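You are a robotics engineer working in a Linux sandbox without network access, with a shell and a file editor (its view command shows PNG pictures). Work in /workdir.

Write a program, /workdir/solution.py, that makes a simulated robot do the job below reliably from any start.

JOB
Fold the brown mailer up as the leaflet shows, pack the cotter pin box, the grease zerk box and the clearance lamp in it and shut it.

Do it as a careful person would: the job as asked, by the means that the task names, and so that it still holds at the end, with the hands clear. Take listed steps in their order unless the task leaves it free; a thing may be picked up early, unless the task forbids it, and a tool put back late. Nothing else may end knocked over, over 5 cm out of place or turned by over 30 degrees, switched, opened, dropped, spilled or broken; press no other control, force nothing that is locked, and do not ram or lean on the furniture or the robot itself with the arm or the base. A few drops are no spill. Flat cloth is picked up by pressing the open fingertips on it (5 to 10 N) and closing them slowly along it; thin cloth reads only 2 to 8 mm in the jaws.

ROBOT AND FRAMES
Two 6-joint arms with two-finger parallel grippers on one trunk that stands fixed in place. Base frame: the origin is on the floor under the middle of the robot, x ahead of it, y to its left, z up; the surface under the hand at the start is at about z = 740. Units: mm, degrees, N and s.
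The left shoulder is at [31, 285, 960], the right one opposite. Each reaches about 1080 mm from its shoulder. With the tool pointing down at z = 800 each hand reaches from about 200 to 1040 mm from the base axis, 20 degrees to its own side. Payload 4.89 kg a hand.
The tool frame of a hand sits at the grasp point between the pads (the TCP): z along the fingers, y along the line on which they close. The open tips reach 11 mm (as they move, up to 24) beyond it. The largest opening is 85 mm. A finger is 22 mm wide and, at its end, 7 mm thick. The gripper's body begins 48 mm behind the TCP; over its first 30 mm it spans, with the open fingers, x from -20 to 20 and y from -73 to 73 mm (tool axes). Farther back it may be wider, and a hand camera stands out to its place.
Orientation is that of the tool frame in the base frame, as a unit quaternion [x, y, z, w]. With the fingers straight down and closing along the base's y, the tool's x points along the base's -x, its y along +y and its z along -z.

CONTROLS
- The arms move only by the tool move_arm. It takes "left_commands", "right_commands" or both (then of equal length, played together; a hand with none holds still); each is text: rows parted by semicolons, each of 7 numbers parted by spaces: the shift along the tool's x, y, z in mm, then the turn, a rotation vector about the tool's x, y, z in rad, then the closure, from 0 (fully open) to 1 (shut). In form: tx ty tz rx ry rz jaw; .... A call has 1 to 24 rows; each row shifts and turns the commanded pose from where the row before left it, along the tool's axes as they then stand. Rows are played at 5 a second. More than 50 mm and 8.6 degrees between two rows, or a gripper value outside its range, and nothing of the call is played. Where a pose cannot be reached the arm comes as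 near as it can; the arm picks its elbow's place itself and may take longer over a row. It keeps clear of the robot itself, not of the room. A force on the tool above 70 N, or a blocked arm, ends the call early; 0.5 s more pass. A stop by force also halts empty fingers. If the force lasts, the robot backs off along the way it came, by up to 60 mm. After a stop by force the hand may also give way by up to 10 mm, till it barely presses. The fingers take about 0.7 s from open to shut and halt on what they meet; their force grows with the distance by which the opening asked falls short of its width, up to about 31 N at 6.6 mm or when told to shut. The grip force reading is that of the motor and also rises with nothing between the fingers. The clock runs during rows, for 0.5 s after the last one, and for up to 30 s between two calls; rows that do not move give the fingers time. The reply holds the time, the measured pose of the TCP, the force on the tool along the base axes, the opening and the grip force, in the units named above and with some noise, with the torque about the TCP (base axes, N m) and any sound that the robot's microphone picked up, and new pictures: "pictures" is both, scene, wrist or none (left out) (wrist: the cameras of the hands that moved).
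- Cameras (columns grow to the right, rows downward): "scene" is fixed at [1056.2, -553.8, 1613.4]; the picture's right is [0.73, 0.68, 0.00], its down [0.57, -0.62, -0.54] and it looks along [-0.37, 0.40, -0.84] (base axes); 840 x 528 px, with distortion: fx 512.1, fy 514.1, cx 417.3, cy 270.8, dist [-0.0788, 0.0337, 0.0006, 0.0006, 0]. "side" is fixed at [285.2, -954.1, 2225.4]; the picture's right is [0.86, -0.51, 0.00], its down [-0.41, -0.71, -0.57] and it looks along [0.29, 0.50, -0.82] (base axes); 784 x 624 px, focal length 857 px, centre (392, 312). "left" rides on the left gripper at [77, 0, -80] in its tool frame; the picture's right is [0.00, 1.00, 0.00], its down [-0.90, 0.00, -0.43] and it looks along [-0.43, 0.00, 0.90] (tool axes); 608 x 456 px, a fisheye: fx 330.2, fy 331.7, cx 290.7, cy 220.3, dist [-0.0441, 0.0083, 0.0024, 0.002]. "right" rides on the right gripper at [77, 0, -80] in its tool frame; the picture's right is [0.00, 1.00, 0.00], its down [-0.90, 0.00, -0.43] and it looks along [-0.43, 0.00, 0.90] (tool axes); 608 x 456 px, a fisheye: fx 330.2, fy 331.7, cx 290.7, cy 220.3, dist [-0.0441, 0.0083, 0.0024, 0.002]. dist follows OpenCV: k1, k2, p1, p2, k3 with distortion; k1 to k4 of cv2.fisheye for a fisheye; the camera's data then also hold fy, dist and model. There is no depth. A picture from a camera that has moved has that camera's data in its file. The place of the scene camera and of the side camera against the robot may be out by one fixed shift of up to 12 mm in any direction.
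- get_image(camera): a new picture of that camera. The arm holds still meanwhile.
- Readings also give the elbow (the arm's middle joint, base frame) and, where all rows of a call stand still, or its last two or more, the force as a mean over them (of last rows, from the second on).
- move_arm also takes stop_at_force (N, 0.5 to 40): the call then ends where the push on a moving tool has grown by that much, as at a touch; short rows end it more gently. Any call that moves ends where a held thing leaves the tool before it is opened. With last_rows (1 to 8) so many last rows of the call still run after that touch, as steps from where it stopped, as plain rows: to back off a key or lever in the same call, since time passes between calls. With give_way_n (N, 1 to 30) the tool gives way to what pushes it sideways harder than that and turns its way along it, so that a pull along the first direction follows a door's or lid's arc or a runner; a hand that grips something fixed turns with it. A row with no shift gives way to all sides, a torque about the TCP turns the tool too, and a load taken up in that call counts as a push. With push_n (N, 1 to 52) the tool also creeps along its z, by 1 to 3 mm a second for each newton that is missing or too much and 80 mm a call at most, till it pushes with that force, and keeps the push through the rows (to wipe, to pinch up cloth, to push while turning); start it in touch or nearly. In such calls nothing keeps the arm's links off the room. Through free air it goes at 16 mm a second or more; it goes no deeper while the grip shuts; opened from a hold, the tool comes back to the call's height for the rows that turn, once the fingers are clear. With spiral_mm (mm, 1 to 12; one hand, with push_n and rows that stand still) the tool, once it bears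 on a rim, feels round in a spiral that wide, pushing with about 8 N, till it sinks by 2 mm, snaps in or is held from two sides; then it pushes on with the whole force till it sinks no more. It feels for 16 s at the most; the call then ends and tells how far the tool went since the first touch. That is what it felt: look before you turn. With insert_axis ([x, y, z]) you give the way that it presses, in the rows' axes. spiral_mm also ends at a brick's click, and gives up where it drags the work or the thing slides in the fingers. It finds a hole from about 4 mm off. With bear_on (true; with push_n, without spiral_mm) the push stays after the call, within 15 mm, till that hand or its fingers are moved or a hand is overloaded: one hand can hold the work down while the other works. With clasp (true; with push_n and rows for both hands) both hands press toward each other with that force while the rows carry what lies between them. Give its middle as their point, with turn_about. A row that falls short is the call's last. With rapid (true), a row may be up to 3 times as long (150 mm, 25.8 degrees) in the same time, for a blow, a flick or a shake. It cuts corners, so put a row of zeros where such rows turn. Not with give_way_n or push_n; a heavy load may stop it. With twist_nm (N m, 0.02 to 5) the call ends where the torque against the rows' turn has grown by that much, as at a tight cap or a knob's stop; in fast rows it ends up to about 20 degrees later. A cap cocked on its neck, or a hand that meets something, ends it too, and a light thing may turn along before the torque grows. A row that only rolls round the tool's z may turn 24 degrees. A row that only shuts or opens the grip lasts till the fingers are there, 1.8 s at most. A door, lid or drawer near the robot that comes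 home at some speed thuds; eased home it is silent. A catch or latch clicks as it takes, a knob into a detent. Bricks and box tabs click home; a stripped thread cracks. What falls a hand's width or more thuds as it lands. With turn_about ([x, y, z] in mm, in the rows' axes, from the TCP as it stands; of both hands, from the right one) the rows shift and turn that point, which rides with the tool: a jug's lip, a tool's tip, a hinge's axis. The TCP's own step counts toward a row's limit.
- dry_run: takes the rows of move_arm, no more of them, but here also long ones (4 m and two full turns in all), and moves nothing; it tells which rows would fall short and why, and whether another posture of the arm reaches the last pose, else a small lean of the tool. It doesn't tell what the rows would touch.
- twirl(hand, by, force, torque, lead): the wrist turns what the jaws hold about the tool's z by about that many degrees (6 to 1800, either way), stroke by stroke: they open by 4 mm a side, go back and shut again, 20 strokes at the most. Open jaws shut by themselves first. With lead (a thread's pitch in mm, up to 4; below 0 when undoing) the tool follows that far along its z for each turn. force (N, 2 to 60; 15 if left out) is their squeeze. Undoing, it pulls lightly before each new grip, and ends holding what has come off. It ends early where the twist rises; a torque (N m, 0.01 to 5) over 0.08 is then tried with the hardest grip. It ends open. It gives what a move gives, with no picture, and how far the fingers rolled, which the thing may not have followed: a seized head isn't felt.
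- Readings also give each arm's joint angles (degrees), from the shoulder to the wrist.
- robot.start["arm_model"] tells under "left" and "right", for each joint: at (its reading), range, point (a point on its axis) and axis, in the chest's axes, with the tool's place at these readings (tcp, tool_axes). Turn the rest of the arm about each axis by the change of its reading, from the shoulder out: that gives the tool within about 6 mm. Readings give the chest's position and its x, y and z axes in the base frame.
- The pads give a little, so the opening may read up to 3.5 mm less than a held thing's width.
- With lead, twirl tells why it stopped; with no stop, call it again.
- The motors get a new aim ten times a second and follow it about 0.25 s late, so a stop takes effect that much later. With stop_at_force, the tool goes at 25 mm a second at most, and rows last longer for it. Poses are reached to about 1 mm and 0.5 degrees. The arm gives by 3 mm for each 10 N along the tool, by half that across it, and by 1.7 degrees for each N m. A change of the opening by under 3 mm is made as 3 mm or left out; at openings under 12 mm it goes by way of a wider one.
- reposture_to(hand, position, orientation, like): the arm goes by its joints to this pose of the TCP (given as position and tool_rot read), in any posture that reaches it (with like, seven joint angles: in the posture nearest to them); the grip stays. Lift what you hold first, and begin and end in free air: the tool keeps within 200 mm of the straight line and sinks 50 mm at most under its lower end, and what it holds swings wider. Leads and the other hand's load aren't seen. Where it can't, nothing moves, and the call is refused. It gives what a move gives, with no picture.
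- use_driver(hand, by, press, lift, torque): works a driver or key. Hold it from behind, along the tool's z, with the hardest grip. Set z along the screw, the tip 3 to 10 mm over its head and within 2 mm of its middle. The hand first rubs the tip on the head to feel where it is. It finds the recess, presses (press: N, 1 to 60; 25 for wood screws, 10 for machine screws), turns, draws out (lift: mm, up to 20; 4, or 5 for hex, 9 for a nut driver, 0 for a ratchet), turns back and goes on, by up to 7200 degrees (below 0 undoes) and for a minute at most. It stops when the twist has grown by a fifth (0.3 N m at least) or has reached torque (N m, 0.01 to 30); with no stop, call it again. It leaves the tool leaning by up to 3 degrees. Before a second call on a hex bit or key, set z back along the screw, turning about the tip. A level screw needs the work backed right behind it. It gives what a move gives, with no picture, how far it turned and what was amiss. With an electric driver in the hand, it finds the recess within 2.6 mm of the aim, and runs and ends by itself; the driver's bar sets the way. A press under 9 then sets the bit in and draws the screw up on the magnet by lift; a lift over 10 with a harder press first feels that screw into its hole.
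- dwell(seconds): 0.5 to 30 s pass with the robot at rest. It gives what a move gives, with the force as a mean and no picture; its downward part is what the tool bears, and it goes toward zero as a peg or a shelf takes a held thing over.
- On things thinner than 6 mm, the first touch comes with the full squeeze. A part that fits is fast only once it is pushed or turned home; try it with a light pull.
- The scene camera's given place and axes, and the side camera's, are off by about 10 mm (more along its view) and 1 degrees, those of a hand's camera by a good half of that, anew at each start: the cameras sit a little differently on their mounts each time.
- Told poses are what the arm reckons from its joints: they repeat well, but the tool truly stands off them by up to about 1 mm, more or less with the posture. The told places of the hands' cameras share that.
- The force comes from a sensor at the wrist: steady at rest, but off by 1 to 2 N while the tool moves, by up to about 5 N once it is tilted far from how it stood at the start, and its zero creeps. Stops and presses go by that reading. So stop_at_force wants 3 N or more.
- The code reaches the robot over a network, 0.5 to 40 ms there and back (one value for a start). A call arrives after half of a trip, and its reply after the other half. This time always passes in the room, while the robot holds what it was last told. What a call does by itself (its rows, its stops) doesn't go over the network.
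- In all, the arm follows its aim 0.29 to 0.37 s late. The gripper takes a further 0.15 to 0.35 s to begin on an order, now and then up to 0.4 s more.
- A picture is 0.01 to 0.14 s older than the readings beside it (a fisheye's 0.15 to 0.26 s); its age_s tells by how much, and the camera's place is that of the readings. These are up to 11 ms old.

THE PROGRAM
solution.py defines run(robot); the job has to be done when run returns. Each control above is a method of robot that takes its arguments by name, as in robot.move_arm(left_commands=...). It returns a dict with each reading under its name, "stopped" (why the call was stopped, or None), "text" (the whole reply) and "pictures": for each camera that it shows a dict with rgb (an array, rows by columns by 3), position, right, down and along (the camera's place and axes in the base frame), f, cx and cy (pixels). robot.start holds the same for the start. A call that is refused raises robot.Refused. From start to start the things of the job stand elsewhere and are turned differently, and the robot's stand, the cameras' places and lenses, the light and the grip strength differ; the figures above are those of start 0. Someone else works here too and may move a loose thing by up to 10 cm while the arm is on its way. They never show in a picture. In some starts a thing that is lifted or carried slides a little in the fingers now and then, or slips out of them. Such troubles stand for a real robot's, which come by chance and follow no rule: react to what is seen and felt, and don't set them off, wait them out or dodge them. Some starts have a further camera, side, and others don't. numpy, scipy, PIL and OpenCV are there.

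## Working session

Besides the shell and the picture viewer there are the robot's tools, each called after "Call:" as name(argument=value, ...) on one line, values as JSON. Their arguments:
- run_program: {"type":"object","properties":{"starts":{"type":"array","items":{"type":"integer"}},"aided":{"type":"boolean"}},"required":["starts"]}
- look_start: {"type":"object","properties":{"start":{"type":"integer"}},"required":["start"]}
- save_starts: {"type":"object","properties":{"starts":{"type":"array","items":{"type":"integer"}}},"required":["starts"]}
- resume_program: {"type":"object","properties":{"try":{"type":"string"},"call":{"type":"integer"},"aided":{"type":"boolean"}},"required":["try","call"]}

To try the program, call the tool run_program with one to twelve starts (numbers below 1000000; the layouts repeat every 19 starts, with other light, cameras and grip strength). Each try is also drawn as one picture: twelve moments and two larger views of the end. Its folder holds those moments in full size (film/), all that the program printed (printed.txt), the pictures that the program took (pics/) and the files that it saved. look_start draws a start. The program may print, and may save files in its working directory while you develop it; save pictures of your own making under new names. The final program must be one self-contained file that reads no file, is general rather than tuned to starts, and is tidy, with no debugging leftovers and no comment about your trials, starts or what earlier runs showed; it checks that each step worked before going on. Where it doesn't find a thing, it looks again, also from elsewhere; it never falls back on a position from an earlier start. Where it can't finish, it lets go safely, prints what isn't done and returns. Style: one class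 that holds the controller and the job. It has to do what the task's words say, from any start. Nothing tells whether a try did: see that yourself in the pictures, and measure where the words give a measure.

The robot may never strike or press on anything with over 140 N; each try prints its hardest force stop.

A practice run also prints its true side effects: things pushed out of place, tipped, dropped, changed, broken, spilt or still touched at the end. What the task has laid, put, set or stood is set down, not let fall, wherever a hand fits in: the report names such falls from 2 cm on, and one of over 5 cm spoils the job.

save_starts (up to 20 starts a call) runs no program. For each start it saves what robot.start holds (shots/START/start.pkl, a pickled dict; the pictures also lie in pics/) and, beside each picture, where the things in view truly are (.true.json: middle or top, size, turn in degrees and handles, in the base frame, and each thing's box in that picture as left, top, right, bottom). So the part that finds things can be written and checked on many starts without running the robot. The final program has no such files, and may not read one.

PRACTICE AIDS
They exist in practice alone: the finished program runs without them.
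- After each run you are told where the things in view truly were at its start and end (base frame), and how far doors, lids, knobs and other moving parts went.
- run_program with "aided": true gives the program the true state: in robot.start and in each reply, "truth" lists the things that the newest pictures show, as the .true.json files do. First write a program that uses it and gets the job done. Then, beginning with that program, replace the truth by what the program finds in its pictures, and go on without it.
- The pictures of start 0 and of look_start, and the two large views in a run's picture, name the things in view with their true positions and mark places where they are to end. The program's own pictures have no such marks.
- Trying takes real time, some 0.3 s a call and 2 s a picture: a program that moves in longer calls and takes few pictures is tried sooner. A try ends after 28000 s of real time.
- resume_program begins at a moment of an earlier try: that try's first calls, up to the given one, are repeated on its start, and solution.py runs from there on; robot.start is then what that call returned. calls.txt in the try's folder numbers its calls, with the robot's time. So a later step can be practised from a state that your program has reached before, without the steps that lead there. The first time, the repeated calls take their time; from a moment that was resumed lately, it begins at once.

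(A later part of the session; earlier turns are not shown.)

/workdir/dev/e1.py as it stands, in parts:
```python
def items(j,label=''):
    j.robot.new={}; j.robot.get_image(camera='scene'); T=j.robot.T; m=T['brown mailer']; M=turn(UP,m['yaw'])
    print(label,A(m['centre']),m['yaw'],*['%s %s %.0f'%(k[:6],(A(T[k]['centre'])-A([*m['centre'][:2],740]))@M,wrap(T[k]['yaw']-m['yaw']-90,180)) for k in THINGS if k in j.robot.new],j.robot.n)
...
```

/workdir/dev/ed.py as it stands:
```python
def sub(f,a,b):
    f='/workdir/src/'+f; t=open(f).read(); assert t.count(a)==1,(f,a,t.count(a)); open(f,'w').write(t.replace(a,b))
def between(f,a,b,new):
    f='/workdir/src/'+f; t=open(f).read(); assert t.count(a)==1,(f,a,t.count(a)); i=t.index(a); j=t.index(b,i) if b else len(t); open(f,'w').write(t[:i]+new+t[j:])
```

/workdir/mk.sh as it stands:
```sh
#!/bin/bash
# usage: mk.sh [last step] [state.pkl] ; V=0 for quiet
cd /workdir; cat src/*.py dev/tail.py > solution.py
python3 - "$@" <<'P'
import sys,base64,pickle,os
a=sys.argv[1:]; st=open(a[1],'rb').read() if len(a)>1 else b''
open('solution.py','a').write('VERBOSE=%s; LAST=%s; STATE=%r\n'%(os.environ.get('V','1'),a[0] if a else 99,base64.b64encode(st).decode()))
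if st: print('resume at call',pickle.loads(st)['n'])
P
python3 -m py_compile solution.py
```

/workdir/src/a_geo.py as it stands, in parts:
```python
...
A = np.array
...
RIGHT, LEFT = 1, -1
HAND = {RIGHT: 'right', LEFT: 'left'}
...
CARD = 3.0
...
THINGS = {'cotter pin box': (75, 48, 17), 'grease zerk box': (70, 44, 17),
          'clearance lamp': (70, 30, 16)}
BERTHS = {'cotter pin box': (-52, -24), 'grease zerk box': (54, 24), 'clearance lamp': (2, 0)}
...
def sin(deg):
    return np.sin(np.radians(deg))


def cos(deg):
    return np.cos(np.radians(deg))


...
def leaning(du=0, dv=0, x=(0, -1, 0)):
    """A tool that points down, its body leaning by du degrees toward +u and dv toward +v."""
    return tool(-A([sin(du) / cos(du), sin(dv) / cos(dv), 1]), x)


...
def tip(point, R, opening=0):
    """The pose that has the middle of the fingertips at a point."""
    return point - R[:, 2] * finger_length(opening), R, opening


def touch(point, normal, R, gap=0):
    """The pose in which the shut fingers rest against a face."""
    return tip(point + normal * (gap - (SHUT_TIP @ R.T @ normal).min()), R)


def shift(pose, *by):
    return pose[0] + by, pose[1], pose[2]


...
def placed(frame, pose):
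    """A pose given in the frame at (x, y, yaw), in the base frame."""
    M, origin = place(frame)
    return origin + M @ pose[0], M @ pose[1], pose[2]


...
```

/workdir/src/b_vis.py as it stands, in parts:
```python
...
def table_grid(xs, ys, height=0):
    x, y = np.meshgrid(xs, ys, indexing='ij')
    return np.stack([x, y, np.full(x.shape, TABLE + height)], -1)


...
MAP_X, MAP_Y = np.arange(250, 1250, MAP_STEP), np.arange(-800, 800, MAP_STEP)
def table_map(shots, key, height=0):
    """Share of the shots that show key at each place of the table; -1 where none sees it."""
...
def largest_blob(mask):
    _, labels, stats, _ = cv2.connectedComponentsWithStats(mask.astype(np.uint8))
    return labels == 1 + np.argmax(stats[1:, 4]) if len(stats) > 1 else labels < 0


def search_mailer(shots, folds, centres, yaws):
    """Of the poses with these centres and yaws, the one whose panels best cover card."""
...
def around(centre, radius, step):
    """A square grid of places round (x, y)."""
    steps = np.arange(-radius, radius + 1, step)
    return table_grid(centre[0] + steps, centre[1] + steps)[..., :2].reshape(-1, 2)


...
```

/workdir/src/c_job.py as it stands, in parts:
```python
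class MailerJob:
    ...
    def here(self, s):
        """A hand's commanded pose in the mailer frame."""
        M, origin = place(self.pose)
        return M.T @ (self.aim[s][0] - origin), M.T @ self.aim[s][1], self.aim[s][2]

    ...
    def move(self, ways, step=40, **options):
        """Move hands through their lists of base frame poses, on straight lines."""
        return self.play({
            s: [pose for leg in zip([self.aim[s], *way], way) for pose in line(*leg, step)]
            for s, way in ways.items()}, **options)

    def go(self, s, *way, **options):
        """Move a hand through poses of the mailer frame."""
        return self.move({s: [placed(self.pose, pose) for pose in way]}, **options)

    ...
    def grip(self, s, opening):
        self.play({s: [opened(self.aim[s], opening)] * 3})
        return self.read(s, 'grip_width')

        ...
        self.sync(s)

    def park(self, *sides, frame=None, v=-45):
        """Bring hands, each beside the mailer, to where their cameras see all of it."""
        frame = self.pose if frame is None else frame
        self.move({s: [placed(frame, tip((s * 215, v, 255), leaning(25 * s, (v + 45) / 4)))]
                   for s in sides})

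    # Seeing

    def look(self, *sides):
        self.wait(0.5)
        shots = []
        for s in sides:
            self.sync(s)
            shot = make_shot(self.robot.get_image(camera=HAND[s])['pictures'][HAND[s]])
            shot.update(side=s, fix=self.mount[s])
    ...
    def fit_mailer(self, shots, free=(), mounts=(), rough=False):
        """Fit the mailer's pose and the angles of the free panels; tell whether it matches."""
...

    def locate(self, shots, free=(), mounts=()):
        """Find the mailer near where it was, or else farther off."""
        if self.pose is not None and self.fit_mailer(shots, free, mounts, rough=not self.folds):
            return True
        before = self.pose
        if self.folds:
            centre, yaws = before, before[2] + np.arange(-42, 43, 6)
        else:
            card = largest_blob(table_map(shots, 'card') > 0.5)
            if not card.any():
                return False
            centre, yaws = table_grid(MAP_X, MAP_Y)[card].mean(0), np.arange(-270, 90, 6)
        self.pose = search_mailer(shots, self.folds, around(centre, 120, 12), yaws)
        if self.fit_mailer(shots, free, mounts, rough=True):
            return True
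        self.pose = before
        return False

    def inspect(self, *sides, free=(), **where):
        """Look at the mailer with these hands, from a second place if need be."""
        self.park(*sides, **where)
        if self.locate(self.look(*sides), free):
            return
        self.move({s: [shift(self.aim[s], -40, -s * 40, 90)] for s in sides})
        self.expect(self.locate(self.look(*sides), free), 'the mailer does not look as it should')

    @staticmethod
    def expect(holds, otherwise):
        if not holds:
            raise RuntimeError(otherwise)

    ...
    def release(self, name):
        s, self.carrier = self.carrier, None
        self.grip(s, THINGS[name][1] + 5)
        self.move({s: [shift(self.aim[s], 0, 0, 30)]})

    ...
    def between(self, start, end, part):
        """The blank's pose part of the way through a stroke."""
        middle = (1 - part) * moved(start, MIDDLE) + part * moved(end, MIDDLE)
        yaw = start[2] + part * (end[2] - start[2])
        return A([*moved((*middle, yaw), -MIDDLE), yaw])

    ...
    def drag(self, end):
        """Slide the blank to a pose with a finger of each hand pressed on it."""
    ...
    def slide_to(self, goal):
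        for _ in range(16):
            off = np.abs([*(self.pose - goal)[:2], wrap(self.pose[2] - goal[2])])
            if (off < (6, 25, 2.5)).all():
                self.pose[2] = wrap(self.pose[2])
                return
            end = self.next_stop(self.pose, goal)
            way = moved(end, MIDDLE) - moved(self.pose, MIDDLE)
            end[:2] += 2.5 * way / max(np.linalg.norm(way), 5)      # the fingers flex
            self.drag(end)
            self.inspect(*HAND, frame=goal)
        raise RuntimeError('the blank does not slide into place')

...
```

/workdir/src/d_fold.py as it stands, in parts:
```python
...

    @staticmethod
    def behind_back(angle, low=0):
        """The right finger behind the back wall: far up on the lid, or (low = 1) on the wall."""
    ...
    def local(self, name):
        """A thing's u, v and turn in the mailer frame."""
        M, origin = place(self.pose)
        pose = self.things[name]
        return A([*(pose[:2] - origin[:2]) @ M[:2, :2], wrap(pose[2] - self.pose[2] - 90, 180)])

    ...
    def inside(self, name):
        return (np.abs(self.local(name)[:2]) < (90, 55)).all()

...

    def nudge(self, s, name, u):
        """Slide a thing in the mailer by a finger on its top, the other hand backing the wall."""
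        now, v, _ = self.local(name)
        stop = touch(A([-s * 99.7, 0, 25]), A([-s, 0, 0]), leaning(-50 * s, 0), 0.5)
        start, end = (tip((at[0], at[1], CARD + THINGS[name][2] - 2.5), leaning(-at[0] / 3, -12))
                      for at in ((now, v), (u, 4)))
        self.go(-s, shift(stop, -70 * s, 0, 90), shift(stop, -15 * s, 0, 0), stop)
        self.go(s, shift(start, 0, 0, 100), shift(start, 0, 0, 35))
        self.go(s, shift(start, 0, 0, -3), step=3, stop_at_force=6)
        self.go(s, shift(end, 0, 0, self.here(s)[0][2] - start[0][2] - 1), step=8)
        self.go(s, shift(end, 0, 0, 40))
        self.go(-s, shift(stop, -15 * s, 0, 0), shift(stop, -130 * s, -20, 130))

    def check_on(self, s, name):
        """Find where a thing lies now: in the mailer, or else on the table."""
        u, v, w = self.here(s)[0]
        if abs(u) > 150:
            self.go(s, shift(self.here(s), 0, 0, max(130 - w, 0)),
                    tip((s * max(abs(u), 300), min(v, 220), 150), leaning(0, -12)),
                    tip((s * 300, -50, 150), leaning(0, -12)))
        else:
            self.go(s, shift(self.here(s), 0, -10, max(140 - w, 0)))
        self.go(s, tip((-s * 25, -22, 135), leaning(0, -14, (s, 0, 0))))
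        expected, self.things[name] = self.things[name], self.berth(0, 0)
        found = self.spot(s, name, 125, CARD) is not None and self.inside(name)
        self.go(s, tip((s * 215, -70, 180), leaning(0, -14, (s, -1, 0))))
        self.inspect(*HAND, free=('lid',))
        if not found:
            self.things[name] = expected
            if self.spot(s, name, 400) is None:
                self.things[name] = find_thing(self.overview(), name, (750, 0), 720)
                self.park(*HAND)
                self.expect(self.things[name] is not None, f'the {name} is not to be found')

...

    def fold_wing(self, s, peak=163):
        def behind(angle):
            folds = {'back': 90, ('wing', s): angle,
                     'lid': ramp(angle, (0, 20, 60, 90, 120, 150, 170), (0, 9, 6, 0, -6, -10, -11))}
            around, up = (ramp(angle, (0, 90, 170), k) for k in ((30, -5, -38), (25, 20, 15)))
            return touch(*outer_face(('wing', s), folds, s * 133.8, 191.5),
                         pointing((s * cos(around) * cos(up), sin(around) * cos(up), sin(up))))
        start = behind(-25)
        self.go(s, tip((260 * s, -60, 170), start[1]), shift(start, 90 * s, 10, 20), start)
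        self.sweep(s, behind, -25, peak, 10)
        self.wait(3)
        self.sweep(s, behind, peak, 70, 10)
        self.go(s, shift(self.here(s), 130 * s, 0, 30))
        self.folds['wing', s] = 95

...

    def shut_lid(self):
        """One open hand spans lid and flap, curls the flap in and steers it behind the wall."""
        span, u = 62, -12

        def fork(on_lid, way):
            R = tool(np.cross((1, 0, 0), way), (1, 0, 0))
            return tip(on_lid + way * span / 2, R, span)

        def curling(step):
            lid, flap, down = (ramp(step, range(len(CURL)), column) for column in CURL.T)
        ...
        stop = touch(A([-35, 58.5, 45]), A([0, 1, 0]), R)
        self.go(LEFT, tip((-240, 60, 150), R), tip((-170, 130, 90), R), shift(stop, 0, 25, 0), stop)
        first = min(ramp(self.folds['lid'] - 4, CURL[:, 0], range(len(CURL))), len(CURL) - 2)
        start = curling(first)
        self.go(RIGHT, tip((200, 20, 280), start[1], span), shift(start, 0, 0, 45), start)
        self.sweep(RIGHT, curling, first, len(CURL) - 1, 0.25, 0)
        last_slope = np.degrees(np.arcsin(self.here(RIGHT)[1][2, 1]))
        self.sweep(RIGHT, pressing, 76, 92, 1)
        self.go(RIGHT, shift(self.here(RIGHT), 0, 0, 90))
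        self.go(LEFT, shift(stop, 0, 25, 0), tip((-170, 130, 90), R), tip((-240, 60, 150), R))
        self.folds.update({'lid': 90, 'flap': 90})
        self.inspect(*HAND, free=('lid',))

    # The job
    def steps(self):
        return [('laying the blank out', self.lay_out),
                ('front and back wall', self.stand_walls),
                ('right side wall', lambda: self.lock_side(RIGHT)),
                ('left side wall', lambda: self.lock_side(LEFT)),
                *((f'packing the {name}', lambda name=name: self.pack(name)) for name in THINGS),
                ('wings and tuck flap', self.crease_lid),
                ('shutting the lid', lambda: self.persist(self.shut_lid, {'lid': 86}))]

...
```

View /workdir/v/a.png

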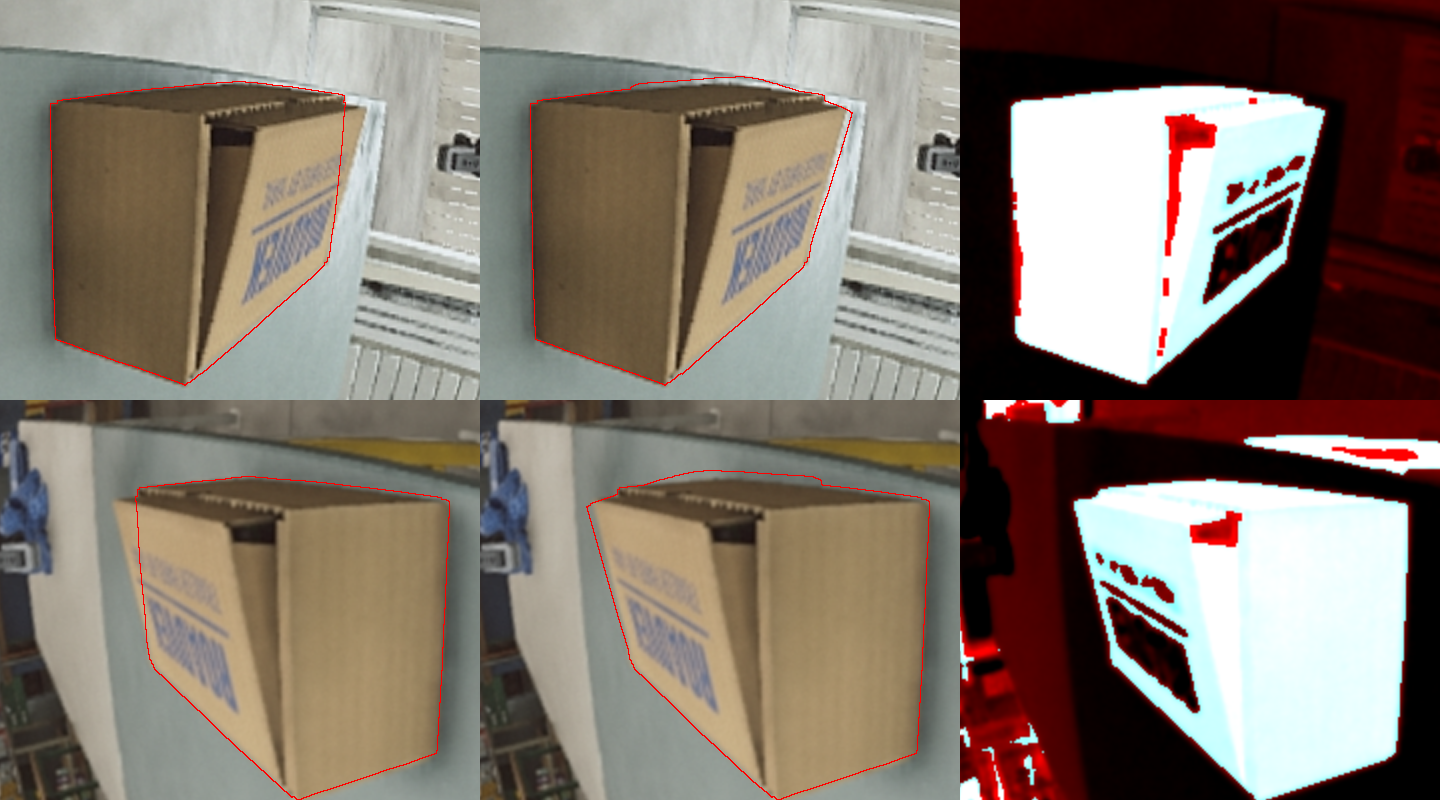

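```bash
cd /workdir/dev; cat > /tmp/e.py <<'E'
from ed import *
between('c_job.py','    def locate(self','    @staticmethod\n    def expect','''    def locate(self, shots, free=(), mounts=()):
        """Find the mailer where it was, near that, or (while it is flat) anywhere on the table."""
        before, searches = self.pose, []
        if before is not None:
            if self.fit_mailer(shots, free, mounts, rough=not self.folds):
                return True
            searches.append((before, before[2] + np.arange(-42, 43, 6)))
        grid = table_grid(MAP_X, MAP_Y)
        card = largest_blob((table_map(shots, 'card') > 0.5) & (grid[..., 0] > 500)
                            & (np.abs(grid[..., 1]) < 600))
        if card.any() and not self.folds:
            searches.append((grid[card].mean(0), np.arange(-270, 90, 6)))
        for centre, yaws in searches:
            self.pose = search_mailer(shots, self.folds, around(centre, 120, 12), yaws)
            if self.fit_mailer(shots, free, mounts, rough=True):
                return True
        self.pose = before
        return False

    def inspect(self, *sides, free=(), **where):
        """Look at the mailer with these hands, from a second place if need be."""
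        self.park(*sides, **where)
        if self.locate(self.look(*sides), free):
            return
        self.move({s: [shift(self.aim[s], -40, -s * 40, 90)] for s in sides})
        self.expect(self.locate(self.look(*sides), free), 'the mailer does not look as it should')

''')
sub('c_job.py','''            self.drag(end)
            self.inspect''','''            self.drag(end)
            self.pose = end
            self.inspect''')
between('c_job.py','    def park(self','    # Seeing','''    def park(self, *sides, frame=None, v=-45, low=False):
        """Bring hands, each beside the mailer, to where their cameras see all of it."""
        frame = self.pose if frame is None else frame
        u, w, lean = (230, 130, 55) if low else (215, 255, 25)
        self.move({s: [placed(frame, tip((s * u, v, w), leaning(s * lean, (v + 45) / 4)))]
                   for s in sides})

''')
sub('c_job.py',"self.grip(s, THINGS[name][1] + 5)","self.grip(s, THINGS[name][1] + (5 if BERTHS[name][1] else 2.5))")
sub('d_fold.py','def fold_wing(self, s, peak=163)','def fold_wing(self, s, peak=158)')
sub('d_fold.py','    def shut_lid(self):\n','    def tuck_lid(self):\n')
sub('d_fold.py','''        self.go(RIGHT, shift(self.here(RIGHT), 0, 0, 90))
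        self.go(LEFT, shift(stop, 0, 25, 0), tip((-170, 130, 90), R), tip((-240, 60, 150), R))
        self.folds.update({'lid': 90, 'flap': 90})
        self.inspect(*HAND, free=('lid',))
''','''        self.go(RIGHT, shift(self.here(RIGHT), 0, 0, 90), tip((200, -45, 200), leaning(25, 0)))
        self.go(LEFT, shift(stop, 0, 25, 0), tip((-170, 130, 90), R), tip((-240, 60, 150), R))
        self.folds.update({'lid': 90, 'flap': 110})

    def press_lid(self):
        R = leaning(0, -5)
        above = [tip((150, -40, 150), R), tip((0, -40, 140), R)]
        self.go(RIGHT, *above, tip((0, -40, 118), R))
        self.go(RIGHT, tip((0, -40, 68), R), step=2.5, stop_at_force=10)
        self.go(RIGHT, *reversed(above))

    def shut_lid(self):
        if self.folds['lid'] < 70:
            self.tuck_lid()
            self.inspect(*HAND, free=('lid',), low=True)
        if self.folds['lid'] >= 70:
            self.press_lid()
            self.inspect(*HAND, free=('lid',), low=True)
''')
between('d_fold.py','    def nudge(self','    def check_on','''    def nudge(self, s, name, u):
        """Slide a thing in the mailer by a finger on its top, the other hand backing the wall."""
        now, v, _ = self.local(name)
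        stop = touch(A([-s * 99.7, 0, 25]), A([-s, 0, 0]), leaning(-50 * s, 0), 0.5)
        start, end = (tip((at[0], at[1], CARD + THINGS[name][2]), leaning(-at[0] / 3, -12))
                      for at in ((now, v), (u - 2.5 * s, 4)))
        self.go(-s, shift(stop, -70 * s, 0, 90), shift(stop, -15 * s, 0, 0), stop)
        self.go(s, shift(start, 0, 0, 100), shift(start, 0, 0, 25))
        self.go(s, shift(start, 0, 0, -6), step=2, stop_at_force=5)
        depth = self.here(s)[0][2] - start[0][2] - 3.5
        self.go(s, shift(start, 0, 0, depth), shift(end, 0, 0, depth), shift(end, 0, 0, depth), step=5)
        self.go(s, shift(end, 0, 0, 40))
        self.go(-s, shift(stop, -15 * s, 0, 0), shift(stop, -130 * s, -20, 130))

''')
sub('d_fold.py','''        self.go(s, tip((-s * 25, -22, 135), leaning(0, -14, (s, 0, 0))))
''','''        over = self.local(name)[0] if self.inside(name) else 0
        self.go(s, tip((over - s * 55, -22, 135), leaning(0, -14, (s, 0, 0))))
''')
E
PYTHONPATH=. python3 /tmp/e.py; cd ..; grep -n "def check_on" -A48 src/d_fold.py
```

```text
286:    def check_on(self, s, name):
287-        """Find where a thing lies now: in the mailer, or else on the table."""
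288-        u, v, w = self.here(s)[0]
289-        if abs(u) > 150:
290-            self.go(s, shift(self.here(s), 0, 0, max(130 - w, 0)),
291-                    tip((s * max(abs(u), 300), min(v, 220), 150), leaning(0, -12)),
292-                    tip((s * 300, -50, 150), leaning(0, -12)))
293-        else:
294-            self.go(s, shift(self.here(s), 0, -10, max(140 - w, 0)))
295-        over = self.local(name)[0] if self.inside(name) else 0
296-        self.go(s, tip((over - s * 55, -22, 135), leaning(0, -14, (s, 0, 0))))
297-        expected, self.things[name] = self.things[name], self.berth(0, 0)
298-        found = self.spot(s, name, 125, CARD) is not None and self.inside(name)
299-        self.go(s, tip((s * 215, -70, 180), leaning(0, -14, (s, -1, 0))))
300-        self.inspect(*HAND, free=('lid',))
301-        if not found:
302-            self.things[name] = expected
303-            if self.spot(s, name, 400) is None:
304-                self.things[name] = find_thing(self.overview(), name, (750, 0), 720)
305-                self.park(*HAND)
306-                self.expect(self.things[name] is not None, f'the {name} is not to be found')
307-
308-    def pack(self, name):
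309-        """The two boxes go to the sides, the lamp between them."""
310-        place_u, tilt = BERTHS[name]
311-        if not tilt:
312-            place_u = np.mean([self.local(other)[0] - np.sign(BERTHS[other][0]) * THINGS[other][1] / 2
313-                               for other in THINGS if other != name]).clip(-15, 15)
314-        for attempt in range(7):
315-            u, v, angle = self.local(name)
316-            s = RIGHT if u > 0 else LEFT
317-            square = abs(angle) < 14 or abs(angle) > 40 or attempt > 4
318-            if not self.inside(name):
319-                self.bring(s, name, place_u)
320-            elif square and abs(u - place_u) < 6 + 2 * attempt and -9 < v < 19:
321-                return
322-            elif abs(u) < 22 and abs(angle) < 40:
323-                self.bring(s, name, place_u)
324-            else:
325-                target = place_u if square else 0
326-                s = RIGHT if u > target else LEFT
327-                self.nudge(s, name, target)
328-            self.check_on(s, name)
329-        self.expect(self.inside(name), f'the {name} does not get into the mailer')
330-
331-    # Wings, tuck flap and lid
332-
333-    def fold_wing(self, s, peak=158):
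334-        def behind(angle):
```

```bash
cd /workdir/dev; cat > /tmp/e.py <<'E'
from ed import *
sub('d_fold.py','''    # Wings, tuck flap and lid
''','''    def clear_wall(self, name):
        """The lid's wings go down along the side walls, so a box has to keep off these."""
        length, width, _ = THINGS[name]
        s = np.sign(BERTHS[name][0])
        for _ in range(4):
            self.check_on(s, name)
            u, _, angle = self.local(name)
            excess = s * u + (width * cos(angle) + length * abs(sin(angle))) / 2 - 79
            if excess < 0:
                return
            self.nudge(s, name, u - s * (excess + 6))
        raise RuntimeError(f'the {name} lies in the way of the lid')

    def clear_walls(self):
        for name, (_, tilt) in BERTHS.items():
            if tilt:
                self.clear_wall(name)

    # Wings, tuck flap and lid
''')
sub('d_fold.py',"""                ('wings and tuck flap', self.crease_lid),""","""                ('making room for the wings', self.clear_walls),
                ('wings and tuck flap', self.crease_lid),""")
E
PYTHONPATH=. python3 /tmp/e.py; cd ..; V=0 ./mk.sh
```

```text
(no output)
```

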